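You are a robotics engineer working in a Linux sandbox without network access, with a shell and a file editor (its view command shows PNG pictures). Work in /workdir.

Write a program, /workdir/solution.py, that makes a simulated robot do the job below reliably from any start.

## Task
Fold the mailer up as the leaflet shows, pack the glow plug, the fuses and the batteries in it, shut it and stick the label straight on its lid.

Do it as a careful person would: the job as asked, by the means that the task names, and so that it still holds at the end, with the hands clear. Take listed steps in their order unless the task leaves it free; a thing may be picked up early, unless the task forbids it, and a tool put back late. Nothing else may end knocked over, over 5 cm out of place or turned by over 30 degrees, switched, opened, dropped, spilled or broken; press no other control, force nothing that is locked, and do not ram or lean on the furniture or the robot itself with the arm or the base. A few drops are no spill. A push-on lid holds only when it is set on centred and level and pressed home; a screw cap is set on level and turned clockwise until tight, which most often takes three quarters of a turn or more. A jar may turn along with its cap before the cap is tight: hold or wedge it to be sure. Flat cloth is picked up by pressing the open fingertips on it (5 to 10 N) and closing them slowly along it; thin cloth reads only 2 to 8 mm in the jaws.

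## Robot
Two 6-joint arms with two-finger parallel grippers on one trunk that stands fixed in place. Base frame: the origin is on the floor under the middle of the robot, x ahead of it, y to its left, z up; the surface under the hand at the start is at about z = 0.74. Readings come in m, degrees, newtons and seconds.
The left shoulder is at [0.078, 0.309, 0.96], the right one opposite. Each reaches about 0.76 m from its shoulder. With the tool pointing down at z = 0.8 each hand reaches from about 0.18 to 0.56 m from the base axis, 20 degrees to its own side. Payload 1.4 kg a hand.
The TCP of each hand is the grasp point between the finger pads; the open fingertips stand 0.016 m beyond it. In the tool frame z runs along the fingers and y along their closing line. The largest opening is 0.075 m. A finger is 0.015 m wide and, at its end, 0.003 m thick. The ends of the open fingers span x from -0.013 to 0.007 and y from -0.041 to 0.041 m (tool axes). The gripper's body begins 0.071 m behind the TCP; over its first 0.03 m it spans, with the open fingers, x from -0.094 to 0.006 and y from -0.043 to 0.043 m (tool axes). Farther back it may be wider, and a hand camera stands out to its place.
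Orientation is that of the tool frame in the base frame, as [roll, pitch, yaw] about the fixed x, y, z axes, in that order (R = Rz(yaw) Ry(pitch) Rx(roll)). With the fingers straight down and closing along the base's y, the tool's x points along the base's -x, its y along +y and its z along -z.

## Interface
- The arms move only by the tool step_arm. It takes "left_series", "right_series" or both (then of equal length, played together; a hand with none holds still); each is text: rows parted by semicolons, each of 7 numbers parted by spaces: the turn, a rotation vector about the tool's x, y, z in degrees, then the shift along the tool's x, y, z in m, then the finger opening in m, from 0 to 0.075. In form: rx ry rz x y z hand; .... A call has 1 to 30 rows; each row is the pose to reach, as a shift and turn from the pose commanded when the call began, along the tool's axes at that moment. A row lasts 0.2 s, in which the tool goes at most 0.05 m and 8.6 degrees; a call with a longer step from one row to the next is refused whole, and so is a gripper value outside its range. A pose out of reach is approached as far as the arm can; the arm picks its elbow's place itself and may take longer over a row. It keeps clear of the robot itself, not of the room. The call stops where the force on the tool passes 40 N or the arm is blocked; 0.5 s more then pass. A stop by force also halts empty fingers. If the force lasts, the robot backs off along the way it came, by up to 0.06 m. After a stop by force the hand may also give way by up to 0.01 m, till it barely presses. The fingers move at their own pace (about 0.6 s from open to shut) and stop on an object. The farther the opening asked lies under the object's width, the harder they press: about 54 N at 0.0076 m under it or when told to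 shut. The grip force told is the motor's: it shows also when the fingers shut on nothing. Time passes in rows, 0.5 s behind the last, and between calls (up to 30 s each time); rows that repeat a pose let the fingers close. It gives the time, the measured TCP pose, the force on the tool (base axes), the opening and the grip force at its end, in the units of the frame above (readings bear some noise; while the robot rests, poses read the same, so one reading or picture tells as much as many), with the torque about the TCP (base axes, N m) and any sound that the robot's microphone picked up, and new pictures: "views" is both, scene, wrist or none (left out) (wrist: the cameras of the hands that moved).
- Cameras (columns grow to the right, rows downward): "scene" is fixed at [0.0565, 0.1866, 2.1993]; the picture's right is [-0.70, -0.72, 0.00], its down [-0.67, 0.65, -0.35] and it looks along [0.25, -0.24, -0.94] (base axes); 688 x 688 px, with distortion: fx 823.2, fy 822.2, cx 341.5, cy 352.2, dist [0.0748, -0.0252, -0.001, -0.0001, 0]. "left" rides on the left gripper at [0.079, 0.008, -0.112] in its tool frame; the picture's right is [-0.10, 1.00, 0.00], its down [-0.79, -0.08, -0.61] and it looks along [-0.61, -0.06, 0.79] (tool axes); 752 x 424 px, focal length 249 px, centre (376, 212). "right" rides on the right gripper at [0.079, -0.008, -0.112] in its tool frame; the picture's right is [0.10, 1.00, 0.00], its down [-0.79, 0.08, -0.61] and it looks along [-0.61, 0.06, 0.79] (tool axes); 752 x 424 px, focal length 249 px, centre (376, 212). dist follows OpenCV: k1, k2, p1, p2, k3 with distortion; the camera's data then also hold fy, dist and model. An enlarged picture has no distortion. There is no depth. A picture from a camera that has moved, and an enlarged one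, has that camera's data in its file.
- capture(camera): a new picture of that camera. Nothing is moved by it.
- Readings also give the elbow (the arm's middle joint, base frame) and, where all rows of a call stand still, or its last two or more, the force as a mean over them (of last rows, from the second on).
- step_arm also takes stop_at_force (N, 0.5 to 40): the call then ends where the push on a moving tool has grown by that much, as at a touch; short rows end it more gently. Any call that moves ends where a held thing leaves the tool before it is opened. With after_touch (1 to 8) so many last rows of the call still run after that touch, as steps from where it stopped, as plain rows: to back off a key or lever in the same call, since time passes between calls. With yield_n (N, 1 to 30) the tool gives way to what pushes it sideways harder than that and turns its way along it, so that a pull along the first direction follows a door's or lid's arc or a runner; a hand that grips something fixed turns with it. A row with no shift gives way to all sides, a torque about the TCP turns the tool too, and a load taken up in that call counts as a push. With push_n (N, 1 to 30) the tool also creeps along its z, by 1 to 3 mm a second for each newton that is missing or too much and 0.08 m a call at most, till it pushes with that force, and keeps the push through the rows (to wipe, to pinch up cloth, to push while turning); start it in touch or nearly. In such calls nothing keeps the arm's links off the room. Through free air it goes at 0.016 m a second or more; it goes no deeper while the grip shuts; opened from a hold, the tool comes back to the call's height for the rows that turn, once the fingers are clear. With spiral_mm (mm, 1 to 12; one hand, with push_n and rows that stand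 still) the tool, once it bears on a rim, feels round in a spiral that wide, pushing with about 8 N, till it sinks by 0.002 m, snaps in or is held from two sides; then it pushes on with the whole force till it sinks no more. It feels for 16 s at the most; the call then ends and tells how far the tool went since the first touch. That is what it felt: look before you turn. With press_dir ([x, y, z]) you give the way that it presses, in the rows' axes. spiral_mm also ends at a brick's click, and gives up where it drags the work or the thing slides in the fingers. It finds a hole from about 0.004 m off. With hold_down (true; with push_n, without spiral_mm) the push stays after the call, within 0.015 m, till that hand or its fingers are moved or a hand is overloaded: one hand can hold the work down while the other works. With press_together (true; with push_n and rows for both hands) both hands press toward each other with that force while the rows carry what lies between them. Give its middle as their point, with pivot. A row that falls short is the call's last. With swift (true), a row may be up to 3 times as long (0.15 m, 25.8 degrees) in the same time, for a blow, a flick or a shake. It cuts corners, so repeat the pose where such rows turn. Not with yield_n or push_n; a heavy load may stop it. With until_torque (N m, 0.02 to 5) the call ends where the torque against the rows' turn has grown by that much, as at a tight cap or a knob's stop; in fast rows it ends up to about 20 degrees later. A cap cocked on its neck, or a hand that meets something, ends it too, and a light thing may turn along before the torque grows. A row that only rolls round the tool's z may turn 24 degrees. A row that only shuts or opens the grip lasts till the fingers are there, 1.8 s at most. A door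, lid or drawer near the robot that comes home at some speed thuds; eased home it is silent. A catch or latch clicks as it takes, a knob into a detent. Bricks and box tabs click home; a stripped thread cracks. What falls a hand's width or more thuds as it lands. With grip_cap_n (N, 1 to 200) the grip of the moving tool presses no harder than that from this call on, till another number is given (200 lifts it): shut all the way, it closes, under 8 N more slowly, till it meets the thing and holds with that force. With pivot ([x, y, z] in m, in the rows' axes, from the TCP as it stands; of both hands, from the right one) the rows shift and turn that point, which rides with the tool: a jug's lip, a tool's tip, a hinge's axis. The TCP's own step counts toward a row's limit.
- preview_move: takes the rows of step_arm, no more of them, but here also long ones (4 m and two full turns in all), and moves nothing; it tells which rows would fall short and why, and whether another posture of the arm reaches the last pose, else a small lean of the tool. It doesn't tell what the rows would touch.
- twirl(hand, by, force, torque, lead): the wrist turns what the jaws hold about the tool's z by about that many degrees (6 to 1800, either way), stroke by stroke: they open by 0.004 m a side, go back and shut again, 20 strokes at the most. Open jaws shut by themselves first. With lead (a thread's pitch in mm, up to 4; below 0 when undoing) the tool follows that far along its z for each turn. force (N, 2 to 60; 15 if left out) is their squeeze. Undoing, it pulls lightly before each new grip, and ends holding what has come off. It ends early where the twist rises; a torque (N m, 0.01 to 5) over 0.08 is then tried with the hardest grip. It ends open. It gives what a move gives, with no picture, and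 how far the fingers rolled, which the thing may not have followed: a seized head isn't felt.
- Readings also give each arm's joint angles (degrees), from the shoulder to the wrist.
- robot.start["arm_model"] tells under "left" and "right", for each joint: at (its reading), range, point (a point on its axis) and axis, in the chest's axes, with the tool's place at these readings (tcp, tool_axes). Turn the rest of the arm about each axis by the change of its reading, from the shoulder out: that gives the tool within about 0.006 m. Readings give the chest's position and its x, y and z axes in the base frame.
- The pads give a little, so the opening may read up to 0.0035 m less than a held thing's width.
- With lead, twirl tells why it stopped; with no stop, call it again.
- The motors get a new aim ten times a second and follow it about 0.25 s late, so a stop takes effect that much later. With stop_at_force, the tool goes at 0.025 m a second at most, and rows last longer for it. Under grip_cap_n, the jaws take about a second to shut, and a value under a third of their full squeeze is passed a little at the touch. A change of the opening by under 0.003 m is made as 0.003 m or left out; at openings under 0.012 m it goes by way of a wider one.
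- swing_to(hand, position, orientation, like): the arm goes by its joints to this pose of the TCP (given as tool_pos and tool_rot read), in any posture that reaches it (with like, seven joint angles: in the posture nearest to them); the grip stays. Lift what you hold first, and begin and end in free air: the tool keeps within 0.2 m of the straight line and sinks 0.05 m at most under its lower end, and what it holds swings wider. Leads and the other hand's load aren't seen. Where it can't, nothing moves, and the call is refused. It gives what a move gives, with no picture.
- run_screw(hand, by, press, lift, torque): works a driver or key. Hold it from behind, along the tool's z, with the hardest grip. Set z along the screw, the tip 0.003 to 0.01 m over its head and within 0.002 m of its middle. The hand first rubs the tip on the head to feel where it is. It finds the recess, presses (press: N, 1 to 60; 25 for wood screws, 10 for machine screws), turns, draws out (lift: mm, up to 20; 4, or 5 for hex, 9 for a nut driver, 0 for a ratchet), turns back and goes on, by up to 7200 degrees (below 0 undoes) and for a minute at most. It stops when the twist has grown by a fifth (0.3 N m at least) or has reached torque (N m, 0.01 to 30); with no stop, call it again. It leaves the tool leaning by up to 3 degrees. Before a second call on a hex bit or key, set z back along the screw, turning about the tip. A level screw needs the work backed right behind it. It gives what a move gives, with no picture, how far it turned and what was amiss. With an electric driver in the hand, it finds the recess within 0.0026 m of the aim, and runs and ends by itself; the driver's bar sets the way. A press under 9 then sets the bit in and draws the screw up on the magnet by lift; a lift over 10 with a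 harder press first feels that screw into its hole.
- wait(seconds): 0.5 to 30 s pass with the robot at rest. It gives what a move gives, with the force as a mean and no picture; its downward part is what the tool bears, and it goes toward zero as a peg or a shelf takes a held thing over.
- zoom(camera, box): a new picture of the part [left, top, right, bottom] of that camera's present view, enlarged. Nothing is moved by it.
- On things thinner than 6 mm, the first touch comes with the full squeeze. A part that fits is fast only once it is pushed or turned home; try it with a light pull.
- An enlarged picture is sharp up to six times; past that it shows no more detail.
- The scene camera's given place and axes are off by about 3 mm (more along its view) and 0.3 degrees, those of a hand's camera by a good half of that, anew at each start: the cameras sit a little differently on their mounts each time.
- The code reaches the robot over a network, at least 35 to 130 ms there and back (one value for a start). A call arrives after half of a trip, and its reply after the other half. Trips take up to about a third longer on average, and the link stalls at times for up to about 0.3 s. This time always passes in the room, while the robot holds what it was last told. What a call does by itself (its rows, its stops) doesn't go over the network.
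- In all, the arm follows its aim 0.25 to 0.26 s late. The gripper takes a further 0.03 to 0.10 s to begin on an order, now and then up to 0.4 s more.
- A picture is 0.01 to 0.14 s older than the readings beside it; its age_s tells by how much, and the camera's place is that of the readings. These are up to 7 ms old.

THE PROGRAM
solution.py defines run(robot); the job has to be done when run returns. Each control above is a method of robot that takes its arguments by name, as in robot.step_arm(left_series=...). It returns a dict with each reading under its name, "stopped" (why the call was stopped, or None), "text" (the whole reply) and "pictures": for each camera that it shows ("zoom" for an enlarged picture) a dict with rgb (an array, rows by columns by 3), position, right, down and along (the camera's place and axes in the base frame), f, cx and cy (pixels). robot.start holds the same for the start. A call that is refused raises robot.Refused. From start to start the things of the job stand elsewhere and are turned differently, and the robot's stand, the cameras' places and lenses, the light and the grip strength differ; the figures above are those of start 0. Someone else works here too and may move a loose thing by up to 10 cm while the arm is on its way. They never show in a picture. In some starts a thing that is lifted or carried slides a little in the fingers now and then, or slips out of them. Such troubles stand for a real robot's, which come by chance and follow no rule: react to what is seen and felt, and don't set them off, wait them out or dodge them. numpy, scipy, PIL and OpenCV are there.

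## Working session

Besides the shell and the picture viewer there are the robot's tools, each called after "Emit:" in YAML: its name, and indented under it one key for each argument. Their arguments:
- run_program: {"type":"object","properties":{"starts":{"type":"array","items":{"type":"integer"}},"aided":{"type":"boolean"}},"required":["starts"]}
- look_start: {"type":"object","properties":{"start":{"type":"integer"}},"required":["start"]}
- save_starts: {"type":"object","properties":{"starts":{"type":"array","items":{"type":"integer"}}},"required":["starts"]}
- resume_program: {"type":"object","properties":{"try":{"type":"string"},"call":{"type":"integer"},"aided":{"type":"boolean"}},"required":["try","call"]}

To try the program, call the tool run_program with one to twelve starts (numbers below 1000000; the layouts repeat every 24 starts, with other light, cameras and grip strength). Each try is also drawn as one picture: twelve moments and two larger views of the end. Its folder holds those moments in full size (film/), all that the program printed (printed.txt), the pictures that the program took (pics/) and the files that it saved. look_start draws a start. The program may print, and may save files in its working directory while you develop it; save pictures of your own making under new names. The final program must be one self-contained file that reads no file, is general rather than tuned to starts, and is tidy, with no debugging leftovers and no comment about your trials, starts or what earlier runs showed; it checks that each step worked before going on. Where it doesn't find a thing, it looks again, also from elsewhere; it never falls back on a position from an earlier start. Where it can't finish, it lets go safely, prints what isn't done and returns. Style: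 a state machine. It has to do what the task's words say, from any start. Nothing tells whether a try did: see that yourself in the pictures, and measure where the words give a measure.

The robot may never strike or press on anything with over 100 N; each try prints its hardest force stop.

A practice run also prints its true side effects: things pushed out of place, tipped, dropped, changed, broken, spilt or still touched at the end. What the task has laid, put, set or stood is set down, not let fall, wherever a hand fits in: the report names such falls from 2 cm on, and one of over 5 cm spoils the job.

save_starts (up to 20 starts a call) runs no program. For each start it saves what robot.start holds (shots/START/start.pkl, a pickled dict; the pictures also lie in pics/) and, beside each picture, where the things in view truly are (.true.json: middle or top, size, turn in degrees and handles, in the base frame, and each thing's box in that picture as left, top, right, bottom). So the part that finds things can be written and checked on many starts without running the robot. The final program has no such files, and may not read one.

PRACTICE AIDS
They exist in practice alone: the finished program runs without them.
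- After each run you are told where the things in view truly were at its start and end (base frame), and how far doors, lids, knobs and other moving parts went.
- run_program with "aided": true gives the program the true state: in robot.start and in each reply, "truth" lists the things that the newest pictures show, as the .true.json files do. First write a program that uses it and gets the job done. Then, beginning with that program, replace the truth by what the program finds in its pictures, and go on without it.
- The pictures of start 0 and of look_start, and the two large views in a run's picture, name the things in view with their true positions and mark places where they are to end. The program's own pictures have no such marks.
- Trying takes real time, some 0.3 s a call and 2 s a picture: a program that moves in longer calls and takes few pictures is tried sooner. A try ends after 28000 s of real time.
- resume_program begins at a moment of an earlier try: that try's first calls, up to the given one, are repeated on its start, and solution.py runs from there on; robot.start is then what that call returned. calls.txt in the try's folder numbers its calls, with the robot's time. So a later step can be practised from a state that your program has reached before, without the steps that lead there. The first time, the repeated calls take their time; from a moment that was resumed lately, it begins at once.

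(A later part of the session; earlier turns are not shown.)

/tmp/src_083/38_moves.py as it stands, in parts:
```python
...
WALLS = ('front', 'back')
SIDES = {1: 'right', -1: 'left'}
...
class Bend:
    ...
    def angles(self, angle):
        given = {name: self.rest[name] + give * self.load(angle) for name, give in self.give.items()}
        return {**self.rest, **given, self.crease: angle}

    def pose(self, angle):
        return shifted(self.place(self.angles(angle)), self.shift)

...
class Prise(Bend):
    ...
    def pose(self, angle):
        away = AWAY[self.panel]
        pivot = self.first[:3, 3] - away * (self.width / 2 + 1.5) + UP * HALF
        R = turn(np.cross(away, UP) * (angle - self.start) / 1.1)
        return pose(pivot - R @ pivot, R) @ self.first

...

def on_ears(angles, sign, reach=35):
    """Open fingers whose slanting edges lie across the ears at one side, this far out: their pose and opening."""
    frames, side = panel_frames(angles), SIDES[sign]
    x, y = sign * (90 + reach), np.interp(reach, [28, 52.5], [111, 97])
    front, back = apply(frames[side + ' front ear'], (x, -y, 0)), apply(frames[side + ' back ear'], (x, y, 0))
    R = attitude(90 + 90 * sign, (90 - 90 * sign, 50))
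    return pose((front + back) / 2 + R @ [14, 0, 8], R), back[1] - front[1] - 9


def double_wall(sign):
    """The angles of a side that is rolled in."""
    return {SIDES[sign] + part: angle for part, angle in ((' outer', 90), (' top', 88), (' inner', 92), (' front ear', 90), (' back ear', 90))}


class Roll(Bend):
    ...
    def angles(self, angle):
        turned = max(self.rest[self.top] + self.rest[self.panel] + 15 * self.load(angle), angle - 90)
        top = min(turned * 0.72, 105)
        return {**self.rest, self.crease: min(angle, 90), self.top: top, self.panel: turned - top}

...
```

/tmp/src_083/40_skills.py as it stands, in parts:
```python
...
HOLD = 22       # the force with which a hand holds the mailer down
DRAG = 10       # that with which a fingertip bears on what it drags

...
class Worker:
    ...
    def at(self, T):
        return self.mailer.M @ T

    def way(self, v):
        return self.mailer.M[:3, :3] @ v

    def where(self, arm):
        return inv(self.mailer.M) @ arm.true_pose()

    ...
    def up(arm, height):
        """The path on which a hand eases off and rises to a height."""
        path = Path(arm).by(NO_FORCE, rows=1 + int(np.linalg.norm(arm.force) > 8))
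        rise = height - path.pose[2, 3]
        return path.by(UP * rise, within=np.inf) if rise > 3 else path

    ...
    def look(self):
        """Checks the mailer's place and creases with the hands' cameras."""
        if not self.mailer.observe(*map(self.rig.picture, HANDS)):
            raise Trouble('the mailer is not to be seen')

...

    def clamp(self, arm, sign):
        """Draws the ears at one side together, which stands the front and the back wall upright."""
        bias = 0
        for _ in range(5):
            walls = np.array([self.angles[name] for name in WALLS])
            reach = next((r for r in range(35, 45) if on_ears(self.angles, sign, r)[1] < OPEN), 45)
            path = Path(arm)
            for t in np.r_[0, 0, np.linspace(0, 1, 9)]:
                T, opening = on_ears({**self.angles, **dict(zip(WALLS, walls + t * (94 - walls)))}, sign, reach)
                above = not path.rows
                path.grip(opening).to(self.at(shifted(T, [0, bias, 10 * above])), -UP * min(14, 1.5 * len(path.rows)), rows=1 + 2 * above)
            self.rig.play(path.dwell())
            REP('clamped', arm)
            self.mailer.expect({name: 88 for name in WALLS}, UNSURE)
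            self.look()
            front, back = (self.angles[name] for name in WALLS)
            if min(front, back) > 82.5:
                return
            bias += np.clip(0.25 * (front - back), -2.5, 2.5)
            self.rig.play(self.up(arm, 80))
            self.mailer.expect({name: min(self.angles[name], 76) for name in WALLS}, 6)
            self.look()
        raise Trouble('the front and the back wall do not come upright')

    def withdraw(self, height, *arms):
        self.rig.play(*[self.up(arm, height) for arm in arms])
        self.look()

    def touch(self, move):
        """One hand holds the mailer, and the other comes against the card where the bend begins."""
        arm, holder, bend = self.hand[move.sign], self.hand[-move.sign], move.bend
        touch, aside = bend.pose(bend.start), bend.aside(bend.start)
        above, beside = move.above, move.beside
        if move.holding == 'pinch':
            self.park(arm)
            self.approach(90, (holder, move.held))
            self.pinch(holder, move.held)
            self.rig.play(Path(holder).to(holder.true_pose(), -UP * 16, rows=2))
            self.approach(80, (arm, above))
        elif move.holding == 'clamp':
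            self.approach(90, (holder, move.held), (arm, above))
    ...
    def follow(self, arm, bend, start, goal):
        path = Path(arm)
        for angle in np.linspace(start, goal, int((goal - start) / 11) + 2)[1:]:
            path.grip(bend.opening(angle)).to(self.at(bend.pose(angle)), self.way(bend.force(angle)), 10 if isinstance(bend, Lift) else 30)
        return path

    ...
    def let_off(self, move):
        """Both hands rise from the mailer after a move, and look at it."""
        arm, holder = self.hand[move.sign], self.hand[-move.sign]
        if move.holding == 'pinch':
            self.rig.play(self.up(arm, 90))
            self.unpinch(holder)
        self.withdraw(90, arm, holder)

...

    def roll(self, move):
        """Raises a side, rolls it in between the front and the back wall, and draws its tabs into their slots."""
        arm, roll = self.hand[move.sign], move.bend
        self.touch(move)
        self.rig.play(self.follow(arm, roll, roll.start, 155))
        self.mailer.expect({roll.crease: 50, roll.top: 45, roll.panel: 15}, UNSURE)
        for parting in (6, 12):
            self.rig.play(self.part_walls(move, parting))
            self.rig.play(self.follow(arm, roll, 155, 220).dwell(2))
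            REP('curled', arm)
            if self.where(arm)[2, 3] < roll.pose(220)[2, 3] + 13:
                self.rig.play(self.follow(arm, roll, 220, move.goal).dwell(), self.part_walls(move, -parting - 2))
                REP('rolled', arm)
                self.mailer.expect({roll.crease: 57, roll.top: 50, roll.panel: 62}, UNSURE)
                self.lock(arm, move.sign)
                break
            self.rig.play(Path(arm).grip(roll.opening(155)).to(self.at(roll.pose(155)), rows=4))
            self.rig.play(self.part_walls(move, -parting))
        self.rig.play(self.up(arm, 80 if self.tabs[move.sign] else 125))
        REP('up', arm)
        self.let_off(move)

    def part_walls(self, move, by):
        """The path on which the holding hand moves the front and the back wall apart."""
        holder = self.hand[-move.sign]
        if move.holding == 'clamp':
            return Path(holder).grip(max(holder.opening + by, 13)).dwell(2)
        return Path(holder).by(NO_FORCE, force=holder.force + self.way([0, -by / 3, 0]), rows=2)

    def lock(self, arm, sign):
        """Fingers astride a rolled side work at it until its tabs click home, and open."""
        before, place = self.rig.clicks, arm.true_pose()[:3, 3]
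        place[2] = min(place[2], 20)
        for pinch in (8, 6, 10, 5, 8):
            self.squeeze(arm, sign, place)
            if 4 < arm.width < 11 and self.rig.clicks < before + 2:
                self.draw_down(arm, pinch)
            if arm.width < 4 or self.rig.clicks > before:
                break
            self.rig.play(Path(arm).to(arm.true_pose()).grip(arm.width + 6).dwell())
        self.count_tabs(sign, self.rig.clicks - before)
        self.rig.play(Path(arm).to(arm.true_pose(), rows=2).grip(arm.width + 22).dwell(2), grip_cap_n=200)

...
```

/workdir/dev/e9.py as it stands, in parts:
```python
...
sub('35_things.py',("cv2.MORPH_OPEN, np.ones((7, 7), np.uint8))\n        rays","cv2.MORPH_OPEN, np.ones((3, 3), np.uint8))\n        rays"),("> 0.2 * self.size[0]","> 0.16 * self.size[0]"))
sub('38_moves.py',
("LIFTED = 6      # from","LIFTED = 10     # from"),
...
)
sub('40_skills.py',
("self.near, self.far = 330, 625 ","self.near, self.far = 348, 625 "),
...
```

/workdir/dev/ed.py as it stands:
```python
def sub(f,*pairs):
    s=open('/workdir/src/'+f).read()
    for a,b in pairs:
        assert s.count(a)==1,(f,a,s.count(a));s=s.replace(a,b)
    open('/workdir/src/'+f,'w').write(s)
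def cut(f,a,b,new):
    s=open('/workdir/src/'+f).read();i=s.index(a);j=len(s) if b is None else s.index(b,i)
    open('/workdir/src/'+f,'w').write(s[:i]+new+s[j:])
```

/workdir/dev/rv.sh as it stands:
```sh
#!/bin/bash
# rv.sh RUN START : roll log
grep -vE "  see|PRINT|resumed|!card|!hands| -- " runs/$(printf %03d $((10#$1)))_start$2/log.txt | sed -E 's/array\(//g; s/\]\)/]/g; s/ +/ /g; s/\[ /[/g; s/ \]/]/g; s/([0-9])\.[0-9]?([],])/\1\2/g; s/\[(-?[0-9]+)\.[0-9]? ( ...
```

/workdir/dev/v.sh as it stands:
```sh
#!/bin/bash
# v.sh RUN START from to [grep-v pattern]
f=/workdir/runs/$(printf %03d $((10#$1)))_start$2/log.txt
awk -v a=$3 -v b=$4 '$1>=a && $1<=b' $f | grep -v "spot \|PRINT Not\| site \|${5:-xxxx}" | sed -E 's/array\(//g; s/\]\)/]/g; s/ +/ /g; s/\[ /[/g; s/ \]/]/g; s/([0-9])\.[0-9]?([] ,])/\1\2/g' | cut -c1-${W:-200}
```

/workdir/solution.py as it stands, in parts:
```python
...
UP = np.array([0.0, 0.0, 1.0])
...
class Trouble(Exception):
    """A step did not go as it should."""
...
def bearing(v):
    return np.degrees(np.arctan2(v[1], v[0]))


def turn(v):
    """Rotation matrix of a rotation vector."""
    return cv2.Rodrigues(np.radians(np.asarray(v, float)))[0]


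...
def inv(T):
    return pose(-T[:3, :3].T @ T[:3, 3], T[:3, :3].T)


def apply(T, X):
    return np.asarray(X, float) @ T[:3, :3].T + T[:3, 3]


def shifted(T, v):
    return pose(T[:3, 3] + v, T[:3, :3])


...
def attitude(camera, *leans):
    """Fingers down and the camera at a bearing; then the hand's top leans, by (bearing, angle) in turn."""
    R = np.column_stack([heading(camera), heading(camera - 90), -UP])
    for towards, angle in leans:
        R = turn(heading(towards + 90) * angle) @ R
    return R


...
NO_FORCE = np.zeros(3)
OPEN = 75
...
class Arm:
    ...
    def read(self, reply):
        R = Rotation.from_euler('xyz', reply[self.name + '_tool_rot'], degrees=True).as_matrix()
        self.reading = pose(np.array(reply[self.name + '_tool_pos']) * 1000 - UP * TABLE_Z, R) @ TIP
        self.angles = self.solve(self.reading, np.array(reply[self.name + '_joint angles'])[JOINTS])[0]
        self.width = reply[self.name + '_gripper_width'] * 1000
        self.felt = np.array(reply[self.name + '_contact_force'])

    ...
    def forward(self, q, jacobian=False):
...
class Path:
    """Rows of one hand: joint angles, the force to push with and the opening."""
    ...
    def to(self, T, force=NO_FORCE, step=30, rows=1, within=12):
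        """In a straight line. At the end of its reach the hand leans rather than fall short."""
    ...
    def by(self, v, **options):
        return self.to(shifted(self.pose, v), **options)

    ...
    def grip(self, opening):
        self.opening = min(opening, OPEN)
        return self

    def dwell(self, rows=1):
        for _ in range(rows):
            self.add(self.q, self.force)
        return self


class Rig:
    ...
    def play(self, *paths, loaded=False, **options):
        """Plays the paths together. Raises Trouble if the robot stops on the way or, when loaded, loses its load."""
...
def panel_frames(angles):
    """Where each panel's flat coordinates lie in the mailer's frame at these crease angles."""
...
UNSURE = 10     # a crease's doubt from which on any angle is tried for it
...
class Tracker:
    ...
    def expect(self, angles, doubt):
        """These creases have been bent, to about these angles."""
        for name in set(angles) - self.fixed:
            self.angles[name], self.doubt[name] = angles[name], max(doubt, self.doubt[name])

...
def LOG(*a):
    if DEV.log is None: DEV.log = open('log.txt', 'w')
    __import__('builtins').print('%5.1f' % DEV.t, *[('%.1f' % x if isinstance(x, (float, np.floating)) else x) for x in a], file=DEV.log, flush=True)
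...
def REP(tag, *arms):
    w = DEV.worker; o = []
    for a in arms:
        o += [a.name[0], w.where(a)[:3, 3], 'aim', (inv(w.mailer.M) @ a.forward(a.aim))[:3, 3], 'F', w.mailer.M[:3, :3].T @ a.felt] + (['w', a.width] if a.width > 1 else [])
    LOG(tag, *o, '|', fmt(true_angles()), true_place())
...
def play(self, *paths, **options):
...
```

```bash
cd /workdir; dev/rv.sh 87 91; dev/rv.sh 88 89; dev/rv.sh 89 87
```

```text
803.6 clamped l [-78 3 50] F [-0 1 15] w 10.4 | fr=87 ba=88 Rin=2 LF=92 LB=87 @427,75,-90
810.4 touch right outer [-2 -0 2] F [1 -2 1]
817.0 curled r [88 1 44] F [1 -1 3] w 34.8 | RF=90 RB=90 Rou=90 Rto=87 Rin=67 LF=92 LB=87 @427,75,-90
818.5 rolled r [79 0 25] F [2 -3 7] w 27.8 | RF=90 RB=90 Rou=90 Rto=98 Rin=61 LF=91 LB=86 @427,75,-90
821.4 squeezed r [85 0 25] F [5 -4 3] w 9.1 | RF=90 RB=90 Rou=90 Rto=71 Rin=109 LF=92 LB=87 @427,76,-90
824.3 regripped 8 r [87 2 25] F [-2 1 -0] w 8.8 | RF=90 RB=90 Rou=90 Rto=71 Rin=110 LF=92 LB=87 @427,75,-90
826.2 TEXT heard: click, click
826.2 slid r [88 -0 21] F [1 -3 25] w 9.1 | RF=90 RB=90 Rou=90 Rto=80 Rin=100 LF=92 LB=87 @427,75,-90
829.8 up r [83 8 86] F [-0 -0 -0] w 30.7 | RF=90 RB=90 Rou=90 Rto=80 Rin=99 LF=92 LB=87 @427,75,-90
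533.1 clamped l [-80 -0 44] F [-1 -1 14] w 10.1 | fr=77 ba=92 Rin=2 LF=90 LB=79 @435,97,-90
546.1 clamped l [-81 -0 51] F [-1 0 14] w 27.6 | fr=89 ba=87 Rin=2 LF=86 LB=83 @434,97,-90
553.5 touch right outer [4 13 11] F [7 -4 6]
560.5 curled r [107 -3 37] F [2 -1 2] w 34.4 | RF=60 RB=74 Rou=4 Rto=117 Rin=8 LF=97 LB=101 @448,106,-80
562.9 STOPPED stopped in row 4 (right hand): the held thing left the tool; the commanded pose is now the measured one
563.8 rolled r [104 -3 32] F [6 -7 13] w 28.3 | RF=62 RB=74 Rto=137 Rin=-8 LF=96 LB=100 @447,106,-81
567.3 squeezed r [108 10 35] F [2 -3 6] w 28.7 | RF=64 RB=74 Rto=134 Rin=-4 LF=89 LB=97 @449,103,-76
572.4 squeezed r [105 9 32] F [2 -0 3] w 30.6 | RF=76 RB=76 Rou=-3 Rto=143 Rin=-3 LF=89 LB=97 @449,103,-76 t1
577.8 squeezed r [101 6 32] F [2 -0 4] w 25.3 | RF=81 RB=81 Rou=-4 Rto=149 LF=88 LB=95 @448,101,-77 t1
587.6 squeezed r [92 4 34] F [1 -2 4] w 12.2 | RF=90 RB=90 Rto=152 Rin=4 LF=86 LB=93 @447,101,-77
593.3 squeezed r [90 3 36] F [1 -2 5] w 4.6 | RF=90 RB=90 Rou=-3 Rto=150 Rin=8 LF=84 LB=90 @446,99,-78 t1
596.9 regripped 8 r [89 4 43] F [3 -1 0] w 2.9 | RF=86 RB=86 Rou=-5 Rto=148 Rin=7 LF=83 LB=89 @446,99,-78 t1
598.7 slid r [87 3 37] F [1 -0 26] w 4.4 | RF=90 RB=90 Rto=148 Rin=7 LF=82 LB=88 @446,99,-78
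603.6 up r [73 8 128] F [1 -0 -1] w 32.5 | fr=90 RF=90 LF=82 LB=88 @446,99,-78
624.4 RESYNC left 1.0 [-0 -1 2]
626.2 RESYNC right 1.0 [0 -0 -3]
736.9 clamped l [-77 0 51] F [0 2 14] w 16.5 | fr=85 ba=84 LF=94 LB=87 @435,189,-92
744.4 touch right outer [-3 -1 3] F [1 -3 2]
751.1 curled r [91 1 71] F [5 -5 12] w 34.3 | RF=104 RB=103 Rou=92 Rto=79 Rin=15 LF=96 LB=88 @435,189,-92
758.0 curled r [88 2 70] F [5 -5 12] w 33.9 | RF=106 RB=106 Rou=93 Rto=67 Rin=30 LF=98 LB=90 @435,189,-92
762.4 up r [93 6 132] F [0 -0 -2] w 48.8 | fr=84 Rto=43 Rin=19 LF=96 LB=89 @434,189,-91
```

```bash
cd /workdir; cat > /tmp/e1.py <<'EOF'
import sys; sys.path.insert(0,'dev')
from ed import *
cut('38_moves.py', 'def on_ears(', 'def double_wall(', '''def ear_spots(angles, sign, reach=35):
    """Spots on the slanting top edges of the front and the back ear at one side, this far from their creases."""
    frames, side = panel_frames(angles), SIDES[sign]
    x, y = sign * (90 + reach), np.interp(reach, [28, 52.5], [111, 97])
    return np.array([apply(frames[side + ' front ear'], (x, -y, 0)), apply(frames[side + ' back ear'], (x, y, 0))])


def on_ears(angles, sign, reach=35):
    """Open fingers that lie across these spots: their pose and opening."""
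    front, back = ear_spots(angles, sign, reach)
    R = attitude(90 + 90 * sign, (90 - 90 * sign, 50))
    return pose((front + back) / 2 + R @ [14, 0, 8], R), back[1] - front[1] - 9


''')
cut('40_skills.py', '    def clamp(', '    def withdraw(', '''    def clamp(self, arm, sign):
        """Takes hold of the front and the back wall by the ears at one side, and draws them nearly upright."""
        bias = 1
        for _ in range(6):
            walls = np.array([self.angles[name] for name in WALLS])
            reach = next((r for r in range(35, 45) if on_ears(self.angles, sign, r)[1] < OPEN), 45)
            path = Path(arm)
            for t in np.r_[0, 0, np.linspace(0, 1, 9)]:
                T, opening = on_ears({**self.angles, **dict(zip(WALLS, walls + t * (CLAMPED + 2 - walls)))}, sign, reach)
                above = not path.rows
                path.grip(opening).to(self.at(shifted(T, [0, bias, 10 * above])), -UP * min(18, 2 * len(path.rows)), rows=1 + 2 * above)
            self.rig.play(path.dwell())
            self.mailer.expect(dict.fromkeys(WALLS, CLAMPED), UNSURE)
            self.look()
            REP('clamped r%d est %.1f %.1f' % (reach, self.angles['front'], self.angles['back']), arm)
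            front, back = (self.angles[name] for name in WALLS)
            if reach < 39 and abs(front - back) < 7 and abs(front + back - 2 * CLAMPED) < 14:
                return
            bias += np.clip(0.25 * (front - back), -2.5, 2.5) * (reach < 39)
            self.rig.play(self.up(arm, 80))
            self.mailer.expect({name: min(self.angles[name], 76) for name in WALLS}, 6)
            self.look()
        raise Trouble('the front and the back wall do not come upright')

    def set_walls(self, move, goal):
        """The holding hand takes the front and the back wall from where they were last seen to this angle."""
        holder, wanted = self.hand[-move.sign], dict.fromkeys(WALLS, goal)
        if move.holding == 'pinch':
            self.rig.play(Path(holder).by(NO_FORCE, force=self.way([0, goal - 90, -16]), rows=2))
            return
        now, then = (ear_spots(angles, -move.sign) for angles in (self.angles, {**self.angles, **wanted}))
        spans = [(back - front)[1:] for front, back in (now, then)]
        R = turn(np.array([np.clip(bearing(spans[1]) - bearing(spans[0]), -6, 6), 0, 0]))
        T = self.at(pose(then.mean(0) - R @ now.mean(0), R) @ inv(self.mailer.M) @ holder.forward(holder.aim))
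        change = np.linalg.norm(spans[1]) - np.linalg.norm(spans[0])
        LOG('   set_walls roll %.1f change %.1f' % (bearing(spans[1]) - bearing(spans[0]), change))
        opening = max(holder.opening + change * (abs(change) > 1.5), 13)
        self.rig.play(Path(holder).grip(opening).to(T, holder.force, rows=3).dwell())
        self.mailer.expect(wanted, 5)

''')
cut('40_skills.py', '    def roll(', '    def lock(', '''    def roll(self, move):
        """Raises a side, rolls it in between the front and the back wall, and draws its tabs into their slots."""
        arm, roll = self.hand[move.sign], move.bend
        self.touch(move)
        self.rig.play(self.follow(arm, roll, roll.start, 90))
        self.set_walls(move, 88)
        self.rig.play(self.follow(arm, roll, 90, 155))
        if any(self.curl(move, goal) for goal in (88, 86.5, 89)):
            self.rig.play(self.follow(arm, roll, 220, move.goal).dwell())
            REP('rolled', arm)
            self.set_walls(move, 90.5)
            self.mailer.expect({roll.crease: 57, roll.top: 50, roll.panel: 62}, UNSURE)
            self.lock(arm, move.sign)
        else:
            self.mailer.expect({roll.crease: min(50, self.angles[roll.crease]), roll.top: 45, roll.panel: 15}, UNSURE)
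        self.rig.play(self.up(arm, 80 if self.tabs[move.sign] else 125))
        REP('up', arm)
        self.let_off(move)

    def curl(self, move, goal):
        """Turns the inner wall down between the front and the back wall, set to this angle. Tells whether it has passed.

        If these lean in, it lands on them; if they lean out, their ears stand in its way.
        """
        arm, roll = self.hand[move.sign], move.bend
        for _ in range(2):
            self.mailer.expect({name: roll.angles(155)[name] for name in (roll.crease, roll.top, roll.panel)}, 10)
            self.mailer.expect({SIDES[move.sign] + ear: 90 for ear in (' front ear', ' back ear')}, 5)
            self.look()
            REP('at155 est %.1f %.1f' % (self.angles['front'], self.angles['back']), arm, self.hand[-move.sign])
            if self.angles[roll.crease] < 70:
                return False
            if max(abs(self.angles[name] - goal) for name in WALLS) < 2:
                break
            self.set_walls(move, goal)
        self.rig.play(self.follow(arm, roll, 155, 220).dwell(2))
        REP('curled', arm)
        if self.where(arm)[2, 3] < roll.pose(220)[2, 3] + 13:
            return True
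        self.rig.play(Path(arm).grip(roll.opening(155)).to(self.at(roll.pose(155)), rows=4))
        return False

''')
sub('40_skills.py', ("DRAG = 10 ", "CLAMPED = 81    # at this angle of the front and the back wall, their ears still clear a side that is not yet raised\nDRAG = 10 "))
EOF
python3 /tmp/e1.py && grep -c "set_walls\|part_walls" src/40_skills.py && grep -n part_walls src/*; cat > dev/rolls.sh <<'EOF'
python3 dev/mk.py ${1:-x10.py} 83@93:take_stock371 83@91:take_stock525 83@89:take_stock332 83@88:take_stock401 83@87:take_stock470 80@82:take_stock542 80@81:take_stock480 80@84:take_stock565 >/dev/null
EOF
bash dev/rolls.sh; python3 -c "import ast;ast.parse(open('solution.py').read())"; grep -c "def curl" solution.py
```

```text
5
1
```

```bash
cd /workdir; cat runs/08[03]_start*/log.txt | grep " touch " | sed -E 's/[][]/ /g' | awk '{ i=3; name=""; while ($i ~ /^[a-z]/) {name=name" "$i; i++}; e=sqrt($i*$i+$(i+1)*$(i+1)+$(i+2)*$(i+2)); n[name]++; if (e>8) big[name]=big[name]" "int(e) } END {for (k in n) print k, n[k], ":", big[k]}'
```

```text
 left wing 9 :  8
 back 12 : 
 right outer 49 :  9 17 18 18 13 12 10 8 8 8 8 10 10 11 10
 front 13 :  12 12
 left outer 25 :  8
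 left front ear 10 : 
 right wing 10 :  14
 left back ear 10 :  8 8 8 8
 right front ear 15 :  11 9 9 12
 right back ear 10 :  9 8 9 14 8 11 12 10 13
```

Emit:
resume_program:
  try: "083_start89"
  call: 332
  aided: true

```text
start 89: the program ran to its end; ended at 597 s after 42 calls; force stops 0; side effects: none; picture: runs/090_start89/film.png
truly, at the start (base frame, m): mailer middle [0.44, 0.1, 0.741], turned 34.0 degrees; glow plug middle [0.41, 0.392, 0.749], turned -175.0 degrees; mailer inside top [0.438, 0.104, 0.743], turned 34.0 degrees; fuses middle [0.553, 0.447, 0.748], turned -180.0 degrees; batteries middle [0.413, 0.481, 0.748], turned 6.0 degrees; label middle [0.59, -0.283, 0.815], turned -59.0 degrees; mailer left inner wall middle [0.285, -0.004, 0.741], turned to 0.0 degrees (shut 90.0, open 0.0); mailer left wall top middle [0.312, 0.014, 0.741], turned to 0.0 degrees (shut 90.0, open 0.0); mailer left outer wall middle [0.338, 0.032, 0.741], turned to -0.0 degrees (shut 90.0, open 0.0); mailer left back ear middle [0.298, 0.106, 0.741], turned to 0.0 degrees (shut 90.0, open 0.0); mailer left front ear middle [0.392, -0.034, 0.741], turned to -0.0 degrees (shut 90.0, open 0.0); mailer left lid wing middle [0.259, 0.184, 0.741], turned to 0.0 degrees (shut 90.0, open 0.0); mailer back wall middle [0.392, 0.171, 0.741], turned to -0.0 degrees (shut 90.0, open 0.0); mailer front wall middle [0.488, 0.03, 0.741], turned to 0.0 degrees (shut 90.0, open 0.0); mailer lid middle [0.345, 0.241, 0.741], turned to -0.0 degrees (shut 90.0, open 0.0); mailer tuck flap middle [0.3, 0.307, 0.741], turned to -0.0 degrees (shut 90.0, open 0.0)
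truly, at the end (base frame, m): mailer middle [0.435, 0.094, 0.741], turned -89.0 degrees; glow plug middle [0.539, 0.527, 0.749], turned -175.0 degrees; mailer inside top [0.439, 0.094, 0.743], turned -89.0 degrees; fuses middle [0.575, 0.449, 0.748], turned 167.0 degrees; batteries middle [0.414, 0.49, 0.748], turned 20.0 degrees; label middle [0.59, -0.283, 0.815], turned -59.0 degrees; mailer right wall top middle [0.436, 0.004, 0.8], turned to 80.1 degrees (shut 90.0, open 0.0); mailer left lid wing middle [0.491, 0.198, 0.855], turned to 0.1 degrees (shut 90.0, open 0.0); mailer right inner wall middle [0.436, 0.008, 0.772], turned to 99.1 degrees (shut 90.0, open 0.0); mailer right outer wall middle [0.436, 0.001, 0.771], turned to 89.6 degrees (shut 90.0, open 0.0); mailer right front ear middle [0.403, 0.004, 0.77], turned to 89.5 degrees (shut 90.0, open 0.0); mailer right lid wing middle [0.493, -0.009, 0.855], turned to 0.1 degrees (shut 90.0, open 0.0); mailer left back ear middle [0.466, 0.19, 0.769], turned to 77.5 degrees (shut 90.0, open 0.0); mailer right back ear middle [0.467, 0.004, 0.769], turned to 89.5 degrees (shut 90.0, open 0.0); mailer left front ear middle [0.401, 0.186, 0.77], turned to 84.3 degrees (shut 90.0, open 0.0); mailer left outer wall middle [0.434, 0.217, 0.742], turned to 0.8 degrees (shut 90.0, open 0.0)
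truly, parts that move: mailer left inner wall turns from 90 (shut) to 0 (open) degrees: 0 at the start, -1.1 to 0 on the way, -1.1 at the end; mailer left wall top turns from 90 (shut) to 0 (open) degrees: 0 at the start, 0 to 8.6 on the way, 8.6 at the end; mailer left outer wall turns from 90 (shut) to 0 (open) degrees: -0 at the start, -0 to 2.1 on the way, 0.8 at the end; mailer left back ear turns from 90 (shut) to 0 (open) degrees: 0 at the start, 0 to 83.2 on the way, 77.5 at the end; mailer left front ear turns from 90 (shut) to 0 (open) degrees: -0 at the start, -0 to 89.9 on the way, 84.3 at the end; mailer left lid wing turns from 90 (shut) to 0 (open) degrees: 0 at the start, 0 to 0.1 on the way, 0.1 at the end; mailer back wall turns from 90 (shut) to 0 (open) degrees: -0 at the start, -0 to 85.1 on the way, 85.1 at the end; mailer front wall turns from 90 (shut) to 0 (open) degrees: 0 at the start, 0 to 82.9 on the way, 82.9 at the end
```

Emit:
resume_program:
  try: "083_start87"
  call: 470
  aided: true

```text
start 87: the program ran to its end; ended at 814 s after 49 calls; force stops 0; side effects: none; picture: runs/091_start87/film.png
truly, at the start (base frame, m): mailer middle [0.526, 0.04, 0.741], turned 74.0 degrees; glow plug middle [0.348, 0.369, 0.749], turned -117.0 degrees; mailer inside top [0.522, 0.041, 0.743], turned 74.0 degrees; fuses middle [0.438, 0.427, 0.748], turned 154.0 degrees; batteries middle [0.582, 0.396, 0.748], turned 38.0 degrees; label middle [0.454, -0.271, 0.815], turned -93.0 degrees; mailer right lid wing middle [0.389, 0.185, 0.741], turned to 0.0 degrees (shut 90.0, open 0.0); label feeder middle [0.495, -0.273, 0.777], turned -93.0 degrees; mailer tuck flap middle [0.285, 0.107, 0.741], turned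 to -0.0 degrees (shut 90.0, open 0.0); mailer right back ear middle [0.475, 0.173, 0.741], turned to 0.0 degrees (shut 90.0, open 0.0); mailer lid middle [0.362, 0.085, 0.741], turned to -0.0 degrees (shut 90.0, open 0.0); mailer back wall middle [0.443, 0.063, 0.741], turned to -0.0 degrees (shut 90.0, open 0.0); mailer right inner wall middle [0.576, 0.22, 0.741], turned to 0.0 degrees (shut 90.0, open 0.0); mailer right wall top middle [0.567, 0.189, 0.741], turned to 0.0 degrees (shut 90.0, open 0.0); mailer right outer wall middle [0.559, 0.158, 0.741], turned to -0.0 degrees (shut 90.0, open 0.0); mailer left inner wall middle [0.476, -0.14, 0.741], turned to 0.0 degrees (shut 90.0, open 0.0)
truly, at the end (base frame, m): mailer middle [0.435, 0.204, 0.741], turned -91.0 degrees; glow plug middle [0.358, 0.527, 0.749], turned -116.0 degrees; mailer inside top [0.439, 0.204, 0.743], turned -91.0 degrees; fuses middle [0.488, 0.505, 0.748], turned 155.0 degrees; batteries middle [0.582, 0.396, 0.748], turned 38.0 degrees; label middle [0.454, -0.271, 0.815], turned -93.0 degrees; mailer right wall top middle [0.434, 0.114, 0.8], turned to 83.8 degrees (shut 90.0, open 0.0); mailer right inner wall middle [0.434, 0.117, 0.772], turned to 95.4 degrees (shut 90.0, open 0.0); mailer right outer wall middle [0.434, 0.11, 0.771], turned to 89.5 degrees (shut 90.0, open 0.0); mailer left lid wing middle [0.499, 0.306, 0.855], turned to 0.1 degrees (shut 90.0, open 0.0); mailer right front ear middle [0.401, 0.114, 0.77], turned to 89.5 degrees (shut 90.0, open 0.0); mailer right lid wing middle [0.495, 0.099, 0.855], turned to 0.0 degrees (shut 90.0, open 0.0); mailer right back ear middle [0.466, 0.113, 0.77], turned to 89.5 degrees (shut 90.0, open 0.0); mailer tuck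 flap middle [0.487, 0.203, 0.931], turned to 31.5 degrees (shut 90.0, open 0.0); mailer lid middle [0.497, 0.203, 0.854], turned to -0.5 degrees (shut 90.0, open 0.0); mailer front wall middle [0.378, 0.205, 0.77], turned to 88.0 degrees (shut 90.0, open 0.0)
truly, parts that move: mailer right lid wing turns from 90 (shut) to 0 (open) degrees: 0 at the start, 0 to 0 on the way, 0 at the end; mailer tuck flap turns from 90 (shut) to 0 (open) degrees: -0 at the start, -0 to 31.5 on the way, 31.5 at the end; mailer right back ear turns from 90 (shut) to 0 (open) degrees: 0 at the start, 0 to 95.3 on the way, 89.5 at the end; mailer lid turns from 90 (shut) to 0 (open) degrees: -0 at the start, -1.1 to -0 on the way, -0.5 at the end; mailer back wall turns from 90 (shut) to 0 (open) degrees: -0 at the start, -0 to 80.9 on the way, 76.9 at the end; mailer right inner wall turns from 90 (shut) to 0 (open) degrees: 0 at the start, 0 to 110.8 on the way, 95.4 at the end; mailer right wall top turns from 90 (shut) to 0 (open) degrees: 0 at the start, 0 to 98.3 on the way, 83.8 at the end; mailer right outer wall turns from 90 (shut) to 0 (open) degrees: -0 at the start, -0 to 91.5 on the way, 89.5 at the end
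```

```bash
cd /workdir; dev/rv.sh 90 89; dev/rv.sh 91 87
```

```text
534.9 clamped r44 est 78.5 82.8 l [-80 1 54] F [-1 0 19] w 27.0 | fr=80 ba=82 Rin=3 LF=89 LB=79 @433,97,-90
549.8 clamped r35 est 81.9 86.7 l [-80 -0 56] F [-2 -0 19] w 46.5 | fr=83 ba=85 Rin=3 LF=90 LB=83 @433,97,-90
557.2 touch right outer [-4 -1 1] F [1 -1 1]
559.1 set_walls roll 2.6 change -6.9
563.7 at155 est 89.5 87.3 r [103 -0 60] F [5 -3 5] w 49.0 l [-80 0 55] F [-0 2 14] w 39.7 | RF=90 RB=90 Rou=90 Rto=68 Rin=10 LF=90 LB=83 @433,97,-90
569.3 curled r [85 0 42] F [0 -1 2] w 35.0 | RF=90 RB=90 Rou=90 Rto=99 Rin=32 LF=89 LB=82 @433,97,-90
570.8 rolled r [86 1 25] F [3 -3 8] w 28.7 | RF=90 RB=90 Rou=90 Rto=99 Rin=59 LF=89 LB=82 @433,97,-90
570.8 set_walls roll -1.6 change -3.8
575.1 squeezed r [90 4 25] F [7 -4 3] w 12.2 | RF=90 RB=90 Rou=90 Rto=69 Rin=105 LF=88 LB=82 @434,96,-90
580.0 squeezed r [92 6 26] F [5 -3 2] w 8.7 | RF=90 RB=90 Rou=90 Rto=72 Rin=109 LF=88 LB=82 @435,96,-89
583.1 regripped 6 r [95 8 26] F [-3 2 0] w 10.3 | RF=90 RB=90 Rou=90 Rto=69 Rin=110 LF=88 LB=82 @435,96,-89
585.0 slid r [94 0 8] F [-1 -0 18] w 8.7 | RF=90 RB=90 Rou=90 Rto=79 Rin=101 LF=86 LB=80 @434,95,-90
589.9 TEXT heard: click, click
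589.9 squeezed r [93 -1 15] F [4 -3 -1] w 8.7 | RF=90 RB=90 Rou=90 Rto=80 Rin=100 LF=86 LB=79 @434,95,-90 t2
593.0 up r [92 4 80] F [-0 0 -1] w 30.8 | RF=90 RB=90 Rou=90 Rto=80 Rin=99 LF=86 LB=79 @434,95,-90 t2
738.0 clamped r40 est 79.5 82.4 l [-76 1 57] F [-0 2 17] w 35.6 | fr=81 ba=81 LF=95 LB=88 @435,189,-92
752.4 clamped r35 est 85.7 79.5 l [-76 -1 59] F [0 2 16] w 47.7 | fr=85 ba=77 Rto=11 LF=99 LB=90 @434,189,-92
758.8 touch right outer [-2 -2 1] F [1 -2 1]
760.7 set_walls roll -3.1 change -10.2
765.3 at155 est 89.1 84.6 r [101 -1 57] F [5 -3 4] w 49.5 l [-74 -2 56] F [-0 -3 15] w 36.1 | RF=106 RB=95 Rou=91 Rto=83 Rin=9 LF=102 LB=92 @434,190,-92
765.3 set_walls roll -2.9 change -2.2
772.7 at155 est 87.5 86.3 r [100 -1 56] F [5 -2 3] w 49.5 l [-73 -3 55] F [0 -2 15] w 36.1 | RF=102 RB=95 Rou=91 Rto=86 Rin=8 LF=103 LB=92 @434,190,-92
777.3 curled r [89 1 43] F [2 -2 2] w 34.8 | RF=93 RB=90 Rou=90 Rto=98 Rin=43 LF=104 LB=93 @434,190,-92
779.3 STOPPED stopped in row 4 (right hand): the held thing left the tool; the commanded pose is now the measured one
780.6 rolled r [83 3 36] F [4 -3 7] w 29.3 | RF=92 RB=90 Rou=90 Rto=98 Rin=51 LF=99 LB=87 @435,191,-91
780.6 set_walls roll -0.8 change -6.5
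785.1 squeezed r [78 10 37] F [7 -4 4] w 12.8 | fr=86 RF=90 RB=91 Rou=90 Rto=74 Rin=97 LF=98 LB=87 @439,202,-90
790.4 squeezed r [78 7 35] F [6 -4 3] w 9.2 | fr=85 RF=90 RB=90 Rou=90 Rto=70 Rin=109 LF=97 LB=87 @438,204,-91
793.7 regripped 6 r [77 6 37] F [0 0 -0] w 8.8 | fr=85 RF=90 RB=90 Rou=90 Rto=69 Rin=111 LF=96 LB=86 @437,205,-91
795.6 slid r [78 5 37] F [0 -1 24] w 9.0 | fr=85 RF=90 RB=90 Rou=90 Rto=74 Rin=106 LF=96 LB=86 @437,204,-91
800.3 squeezed r [80 7 32] F [5 -4 2] w 8.8 | fr=85 RF=90 RB=90 Rou=90 Rto=76 Rin=104 LF=95 LB=76 @437,202,-91
803.1 regripped 10 r [81 6 34] F [3 -1 0] w 9.2 | fr=85 RF=90 RB=90 Rou=90 Rto=77 Rin=103 LF=94 LB=76 @437,201,-91
805.0 TEXT heard: click, click
805.0 slid r [79 2 12] F [-0 1 18] w 9.2 | fr=88 RF=90 RB=90 Rou=90 Rto=84 Rin=96 LF=93 LB=76 @436,202,-91
808.8 up r [77 6 79] F [0 -0 -1] w 31.5 | RF=90 RB=90 Rou=90 Rto=84 Rin=95 LF=94 LB=77 @435,204,-91
```

```bash
cd /workdir; for r in 080_start81 080_start82 080_start84 083_start87 083_start88 083_start89; do echo "== $r"; awk '/touch (left|right) wing/{f=1} /-- fold_flap/{f=0} f' runs/$r/log.txt | grep -E "touch|dwell| -- |TROUBLE|STOP" | sed -E 's/array\(//g; s/\]\)/]/g; s/ +/ /g; s/\[ /[/g; s/ \]/]/g; s/([0-9])\.[0-9]?([] ,])/\1\2/g; s/ (RF|RB|LF|LB|Rou|Rto|Rin|Lou|Lto|Lin|fr|ba|fl)=-?[0-9]+(\([0-9]*\))?//g; s/ @.*//' | cut -c1-110 | paste -sd' ' | sed 's/ \([0-9]*\) touch/\n\1 touch/g'; done
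```

```text
== 080_start81
1153 touch right wing [-0 -4 -3] F [0 5 -0] 1163 dwell r [54 60 119] aim [53 59 119] F [3 -5 2] | li=-9 Rwi=166 1179 -- fold_wings | Rwi=94(96)
1205 touch left wing [-0 -3 -6] F [-0 4 -1] 1216 dwell l [-52 62 122] aim [-53 60 119] F [-1 -4 0] | li=-10 Lwi=165 1231 -- fold_wings | Lwi=95(95)
== 080_start82
1197 touch right wing [-2 -4 -13] F [1 7 -0] 1210 dwell r [49 58 118] aim [53 58 119] F [2 -4 1] | li=-8 Rwi=155 1225 -- fold_wings | Rwi=87(89)
1271 touch left wing [1 -5 -5] F [-0 4 -0] 1284 dwell l [-48 60 121] aim [-53 59 119] F [-2 -3 0] | li=-9 Lwi=155 1299 -- fold_wings | Lwi=91(89)
== 080_start84
1177 touch right wing [0 -4 -6] F [0 6 -0] 1189 dwell r [54 60 117] aim [53 59 119] F [3 -5 1] | li=-10 Rwi=147 1205 -- fold_wings | Rwi=84(85)
1253 touch right wing [-1 -3 -1] F [1 -1 0] 1262 dwell r [53 61 115] aim [53 61 119] F [2 -5 0] | li=-7 Rwi=166 1277 -- fold_wings | Rwi=95(98)
1302 touch left wing [1 -5 -5] F [-0 5 -1] 1314 dwell l [-50 64 124] aim [-53 61 119] F [-2 -4 1] | li=-10 Lwi=161 1330 -- fold_wings | Lwi=93(92)
== 083_start87
1200 touch right wing [0 -3 -3] F [1 5 -0] 1210 dwell r [58 60 114] aim [53 60 119] F [3 -4 1] | li=-9 Rwi=140 1227 -- fold_wings | Rwi=82(80)
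1257 touch right wing [-0 -4 -2] F [0 -1 1] 1266 dwell r [52 60 120] aim [53 60 119] F [1 -3 2] | li=-7 Rwi=159 1282 -- fold_wings | Rwi=94(93)
1314 touch left wing [0 -4 -3] F [-0 6 -0] 1324 dwell l [-66 76 127] aim [-53 60 119] F [-8 -3 2] | Lwi=77 1340 -- fold_wings | li=1 Lwi=40(42)
1370 touch left wing [2 -5 -2] F [-1 4 -1] 1381 dwell l [-53 56 119] aim [-53 56 119] F [-2 -4 1] | li=-8 Lwi=146 1397 -- fold_wings | li=-3 Lwi=42(84)
1427 touch left wing [3 -6 -3] F [-1 4 -1] 1437 dwell l [-54 60 120] aim [-53 59 119] F [-3 -5 2] | li=-9 Lwi=166 1453 -- fold_wings | Lwi=97(98)
== 083_start88
1068 touch right wing [0 -4 -6] F [1 5 -0] 1079 dwell r [51 60 118] aim [53 60 119] F [3 -5 1] | li=-8 Rwi=149 1095 -- fold_wings | Rwi=89(85)
1120 touch left wing [0 -3 -4] F [-0 5 0] 1129 dwell l [-69 78 125] aim [-53 60 119] F [-8 -3 1] | Lwi=78 1145 -- fold_wings | li=1 Rwi=85(85) Lwi=41(43)
1180 touch right wing [-2 -3 -1] F [2 -1 1] 1189 dwell r [54 56 117] aim [53 55 119] F [3 -4 1] | li=-7 Rwi=158 1204 -- fold_wings | li=-3 Rwi=93(93)
1230 touch left wing [2 -4 -4] F [-0 3 -1] 1239 dwell l [-53 60 118] aim [-53 60 119] F [-1 -5 1] | li=-8 Lwi=172 1255 -- fold_wings | Lwi=99(99)
== 083_start89
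1177 touch right wing [0 -4 -5] F [0 4 -0] 1188 dwell r [57 60 114] aim [53 60 119] F [3 -5 2] | li=-8 Rwi=138 1203 -- fold_wings | Rwi=82(79)
1245 touch right wing [-2 -3 -1] F [1 -2 1] 1253 dwell r [50 62 121] aim [53 60 119] F [2 -4 1] | li=-8 Rwi=158 1268 -- fold_wings | Rwi=92(92)
1305 touch left wing [1 -4 -5] F [-1 6 -1] 1317 dwell l [-46 59 119] aim [-53 61 119] F [-2 -3 0] | li=-9 Lwi=159 1332 -- fold_wings | Lwi=91(91)
```

```bash
cd /workdir; W=200 dev/v.sh 83 90 0 200 "hauling\|landed\|!card\|!hands\|see" | head -40
```

```text
 7 -- survey > lay_plan | @482,44,87 @488,48,88 t0 c8
 12 -- lay_plan | @482,44,87 @488,48,88 t0 c15
 12 drag glow plug [286 232] [530 412] [330]
 40 dragged [519 401 11] 25.0
 44 -- move_carton | @482,44,87 @488,48,88 t0 c38
 44 move [482 44] 87 -> [405 60] 0.0
 47 tracks ('left', [0, 0], [482 , 44], [444, 97], 4, 149, 22)
 62 hauled [455 84 87] @459,91,90 t0
 66 -- move_mailer | @453,86,89 @459,91,90 t0 c58
 66 move [453 86] 89 -> [405 60] -0.0
 70 tracks ('left', [0, 0], [453, 86], [445 , 99], 2, 151, 22)
 85 hauled [448 97 89] @454,102,91 t0
 89 -- move_mailer | @448,98,90 @454,102,91 t0 c82
 89 move [448 97] 90 -> [405 60] 0.0
 92 tracks ('left', [0, 0], [448, 97], [445, 100], 2, 152, 22)
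102 hauled [448 99 90] @454,102,91 t0
106 -- move_mailer | @449,98,90 @454,102,91 t0 c99
106 move [448 98] 90 -> [405 60] -0.0
109 tracks ('left', [0, 0], [448, 98], [445 , 100], 2, 153, 22)
121 hauled [447 96 90] @454,102,91 t0
125 -- move_mailer | @448,97,90 @454,102,91 t0 c120
125 move [447 96] 89 -> [405 60] -0.0
128 tracks ('left', [0, 0], [447, 96], [445, 100], 2, 152, 22)
142 hauled [448 98 90] @454,102,91 t0
146 -- move_mailer | @448,98,90 @454,102,91 t0 c142
146 move [448 98] 90 -> [405 60] -0.0
149 tracks ('left', [0, 0], [448, 98], [445 , 100], 2, 152, 22)
158 hauled [448 98 90] @454,102,91 t0
162 -- move_mailer | @448,97,90 @454,102,91 t0 c159
162 move [447 97] 90 -> [405 60] 0.0
166 tracks ('left', [0, 0], [447, 97], [445, 100], 2, 152, 22)
175 hauled [448 98 90] @454,102,91 t0
179 -- move_mailer | @448,98,90 @454,102,91 t0 c176
179 move [448 98] 90 -> [405 60] 0.0
182 tracks ('left', [0, 0], [448, 98], [445 , 100], 2, 152, 22)
195 hauled [449 98 90] @454,102,91 t0
199 -- move_mailer | @448,98,90 @453,103,91 t0 c198
199 move [447 98] 90 -> [405 60] 0.0
```

```bash
cd /workdir; X="see\|!card\|!hands\|pinched"; f(){ W=150 dev/v.sh $1 $2 $3 $4 "$X" | sed -E 's/ (RF|RB|LF|LB|Rou|Rto|Rin|Lou|Lto|Lin|fr|ba|fl)=-?[0-9]+(\([0-9]*\))?//g; s/ @.*//'; }; W=250; for a in "83 87 1199 1211" "83 87 1313 1325" "83 87 1369 1382" "83 88 1119 1130" "80 81 1204 1217" "83 89 1176 1189"; do echo "== $a"; W=250 dev/v.sh $a "$X" | sed -E 's/ (RF|RB|LF|LB|Rou|Rto|Rin|Lou|Lto|Lin|fr|ba|fl)=-?[0-9]+(\([0-9]*\))?//g; s/ @.*//'; done
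```

```text
== 83 87 1199 1211
1200 touch right wing [0 -3 -3] F [1 5 -0]
1202 stroke 54/60 off 3 push 1 out 0 r [107 36 119] aim [103 36 119] F [2 4 -0] | Rwi=33
1203 stroke 92/100 off 2 push 1 out -0 r [86 30 120] aim [82 29 120] F [2 3 -1] | Rwi=80
1204 stroke 124/125 off 1 push 2 out -0 r [68 37 120] aim [67 37 121] F [3 -2 2] | li=-3 Rwi=115
1206 stroke 164/168 off 12 push 2 out -0 r [63 60 112] aim [53 60 119] F [4 -4 1] | li=-9 Rwi=137
1207 stroke 167/168 off 8 push 3 out 1 r [59 60 114] aim [53 60 119] F [4 -3 1] | li=-9 Rwi=139
1210 dwell r [58 60 114] aim [53 60 119] F [3 -4 1] | li=-9 Rwi=140
== 83 87 1313 1325
1314 touch left wing [0 -4 -3] F [-0 6 -0]
1316 stroke 52/60 off 3 push 1 out 0 l [-108 37 120] aim [-103 36 119] F [-3 4 -0] | Lwi=26
1317 stroke 80/100 off 6 push 2 out -0 l [-91 36 120] aim [-82 29 120] F [-3 3 -1] | Lwi=52
1319 stroke 125/125 off 18 push 4 out 0 l [-80 49 123] aim [-67 37 121] F [-7 -0 2] | li=4 Lwi=63
1320 stroke 192/168 off 19 push 4 out 3 l [-66 75 127] aim [-53 60 119] F [-7 -3 1] | Lwi=76
1324 dwell l [-66 76 127] aim [-53 60 119] F [-8 -3 2] | Lwi=77
== 83 87 1369 1382
1370 touch left wing [2 -5 -2] F [-1 4 -1]
1372 stroke 72/60 off 9 push 1 out 0 l [-101 21 113] aim [-103 32 118] F [-1 3 -1] | Lwi=63
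1373 stroke 88/100 off 4 push 0 out -1 l [-89 25 114] aim [-82 25 118] F [-1 3 -1] | Lwi=78
1374 stroke 120/125 off 7 push 1 out -1 l [-74 35 118] aim [-67 33 120] F [-3 -2 3] | li=-3 Lwi=106
1376 stroke 161/168 off 7 push 2 out 0 l [-59 54 115] aim [-53 56 119] F [-4 -4 2] | li=-8 Lwi=138
1377 stroke 164/168 off 5 push 3 out 1 l [-58 55 116] aim [-53 56 119] F [-4 -5 1] | li=-8 Lwi=139
1378 stroke 168/168 off 1 push 3 out 2 l [-54 56 118] aim [-53 56 119] F [-3 -4 1] | li=-8 Lwi=144
1381 dwell l [-53 56 119] aim [-53 56 119] F [-2 -4 1] | li=-8 Lwi=146
== 83 88 1119 1130
1120 touch left wing [0 -3 -4] F [-0 5 0]
1122 stroke 51/60 off 3 push 1 out 0 l [-109 38 120] aim [-103 36 119] F [-2 3 -0] | Lwi=26
1123 stroke 75/100 off 8 push 2 out -0 l [-92 39 120] aim [-82 29 120] F [-4 3 -1] | Lwi=52
1124 stroke 124/125 off 20 push 4 out 1 l [-82 51 122] aim [-67 38 121] F [-8 -1 1] | li=4 Lwi=64
1126 stroke 192/168 off 21 push 5 out 3 l [-70 77 125] aim [-53 60 119] F [-8 -3 2] | Lwi=78
1129 dwell l [-69 78 125] aim [-53 60 119] F [-8 -3 1] | Lwi=78
== 80 81 1204 1217
1205 touch left wing [-0 -3 -6] F [-0 4 -1]
1207 stroke 55/60 off 4 push 1 out 0 l [-107 36 118] aim [-103 36 119] F [-2 4 -0] | Lwi=34
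1208 stroke 93/100 off 1 push 1 out -0 l [-86 30 119] aim [-82 29 120] F [-3 3 -1] | Lwi=84
1210 stroke 124/125 off 1 push 2 out -0 l [-67 37 121] aim [-67 37 121] F [-3 -4 2] | li=-4 Lwi=123
1211 stroke 157/168 off 12 push 2 out -0 l [-61 57 110] aim [-53 60 119] F [-3 -5 2] | li=-10 Lwi=148
1212 stroke 162/168 off 6 push 3 out 0 l [-56 57 114] aim [-53 60 119] F [-1 -4 2] | li=-10 Lwi=154
1213 stroke 169/168 off 1 push 4 out 1 l [-53 61 120] aim [-53 60 119] F [-2 -4 2] | li=-10 Lwi=162
1216 dwell l [-52 62 122] aim [-53 60 119] F [-1 -4 0] | li=-10 Lwi=165
== 83 89 1176 1189
1177 touch right wing [0 -4 -5] F [0 4 -0]
1179 stroke 58/60 off 5 push 1 out 0 r [107 33 120] aim [103 35 119] F [2 3 -0] | Rwi=40
1181 stroke 88/100 off 4 push 1 out -0 r [88 33 119] aim [82 28 120] F [2 4 -2] | Rwi=71
1182 stroke 123/125 off 3 push 2 out -0 r [70 37 119] aim [67 37 121] F [4 -2 1] | Rwi=110
1183 stroke 162/168 off 11 push 3 out 0 r [61 59 112] aim [53 60 119] F [3 -5 1] | li=-7 Rwi=135
1184 stroke 166/168 off 8 push 3 out 1 r [58 59 113] aim [53 60 119] F [3 -4 2] | li=-8 Rwi=137
1188 dwell r [57 60 114] aim [53 60 119] F [3 -5 2] | li=-8 Rwi=138
```

```bash
cd /workdir; for a in "83 87 1185 1228" "83 87 1300 1325"; do echo "== $a"; W=250 dev/v.sh $a "!card\|!hands" | sed -E 's/ (RF|RB|LF|LB|Rou|Rto|Rin|Lou|Lto|Lin|fl)=-?[0-9]+(\([0-9]*\))?//g'; done
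```

```text
== 83 87 1185 1228
1189 pinched l [-39 -56 32] aim [-40 -56 32] F [-2 -3 1] w 2 | fr=90 ba=90 @423,-17,-93 t0
1196 see68 lr ok 294/19 d-2,-3,-0
1200 touch right wing [0 -3 -3] F [1 5 -0]
1202 stroke 54/60 off 3 push 1 out 0 r [107 36 119] aim [103 36 119] F [2 4 -0] | fr=90 Rwi=33 @423,-17,-93 t0
1203 stroke 92/100 off 2 push 1 out -0 r [86 30 120] aim [82 29 120] F [2 3 -1] | fr=90 Rwi=80 @423,-17,-93 t0
1204 stroke 124/125 off 1 push 2 out -0 r [68 37 120] aim [67 37 121] F [3 -2 2] | fr=90 li=-3 Rwi=115 @423,-17,-93 t0
1206 stroke 164/168 off 12 push 2 out -0 r [63 60 112] aim [53 60 119] F [4 -4 1] | fr=90 li=-9 Rwi=137 @423,-16,-92 t0
1207 stroke 167/168 off 8 push 3 out 1 r [59 60 114] aim [53 60 119] F [4 -3 1] | fr=90 li=-9 Rwi=139 @424,-16,-92 t0
1210 dwell r [58 60 114] aim [53 60 119] F [3 -4 1] | fr=90 li=-9 Rwi=140 @424,-16,-92 t0
1219 see69 lr ok 406/54 d4,1,0 Rwi=82(80)
1227 see70 lr ok 329/82 d1,-0,0
1227 -- fold_wings | Rwi=82(80) @422,-8,-91 @424,-16,-92 t0 c807
== 83 87 1300 1325
1304 pinched r [38 -54 32] aim [40 -56 32] F [1 -2 2] w 2 | fr=90 ba=89 Rwi=93 @426,-16,-91 t0
1310 see76 lr ok 328/34 d0,0,0
1314 touch left wing [0 -4 -3] F [-0 6 -0]
1316 stroke 52/60 off 3 push 1 out 0 l [-108 37 120] aim [-103 36 119] F [-3 4 -0] | fr=90 Lwi=26 @426,-16,-91 t0
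1317 stroke 80/100 off 6 push 2 out -0 l [-91 36 120] aim [-82 29 120] F [-3 3 -1] | fr=90 Lwi=52 @426,-16,-91 t0
1319 stroke 125/125 off 18 push 4 out 0 l [-80 49 123] aim [-67 37 121] F [-7 -0 2] | fr=90 li=4 Lwi=63 @429,-18,-93 t1
1320 stroke 192/168 off 19 push 4 out 3 l [-66 75 127] aim [-53 60 119] F [-7 -3 1] | fr=89 Lwi=76 @434,-23,-97 t0
1324 dwell l [-66 76 127] aim [-53 60 119] F [-8 -3 2] | fr=89 Lwi=77 @434,-24,-97 t0
```

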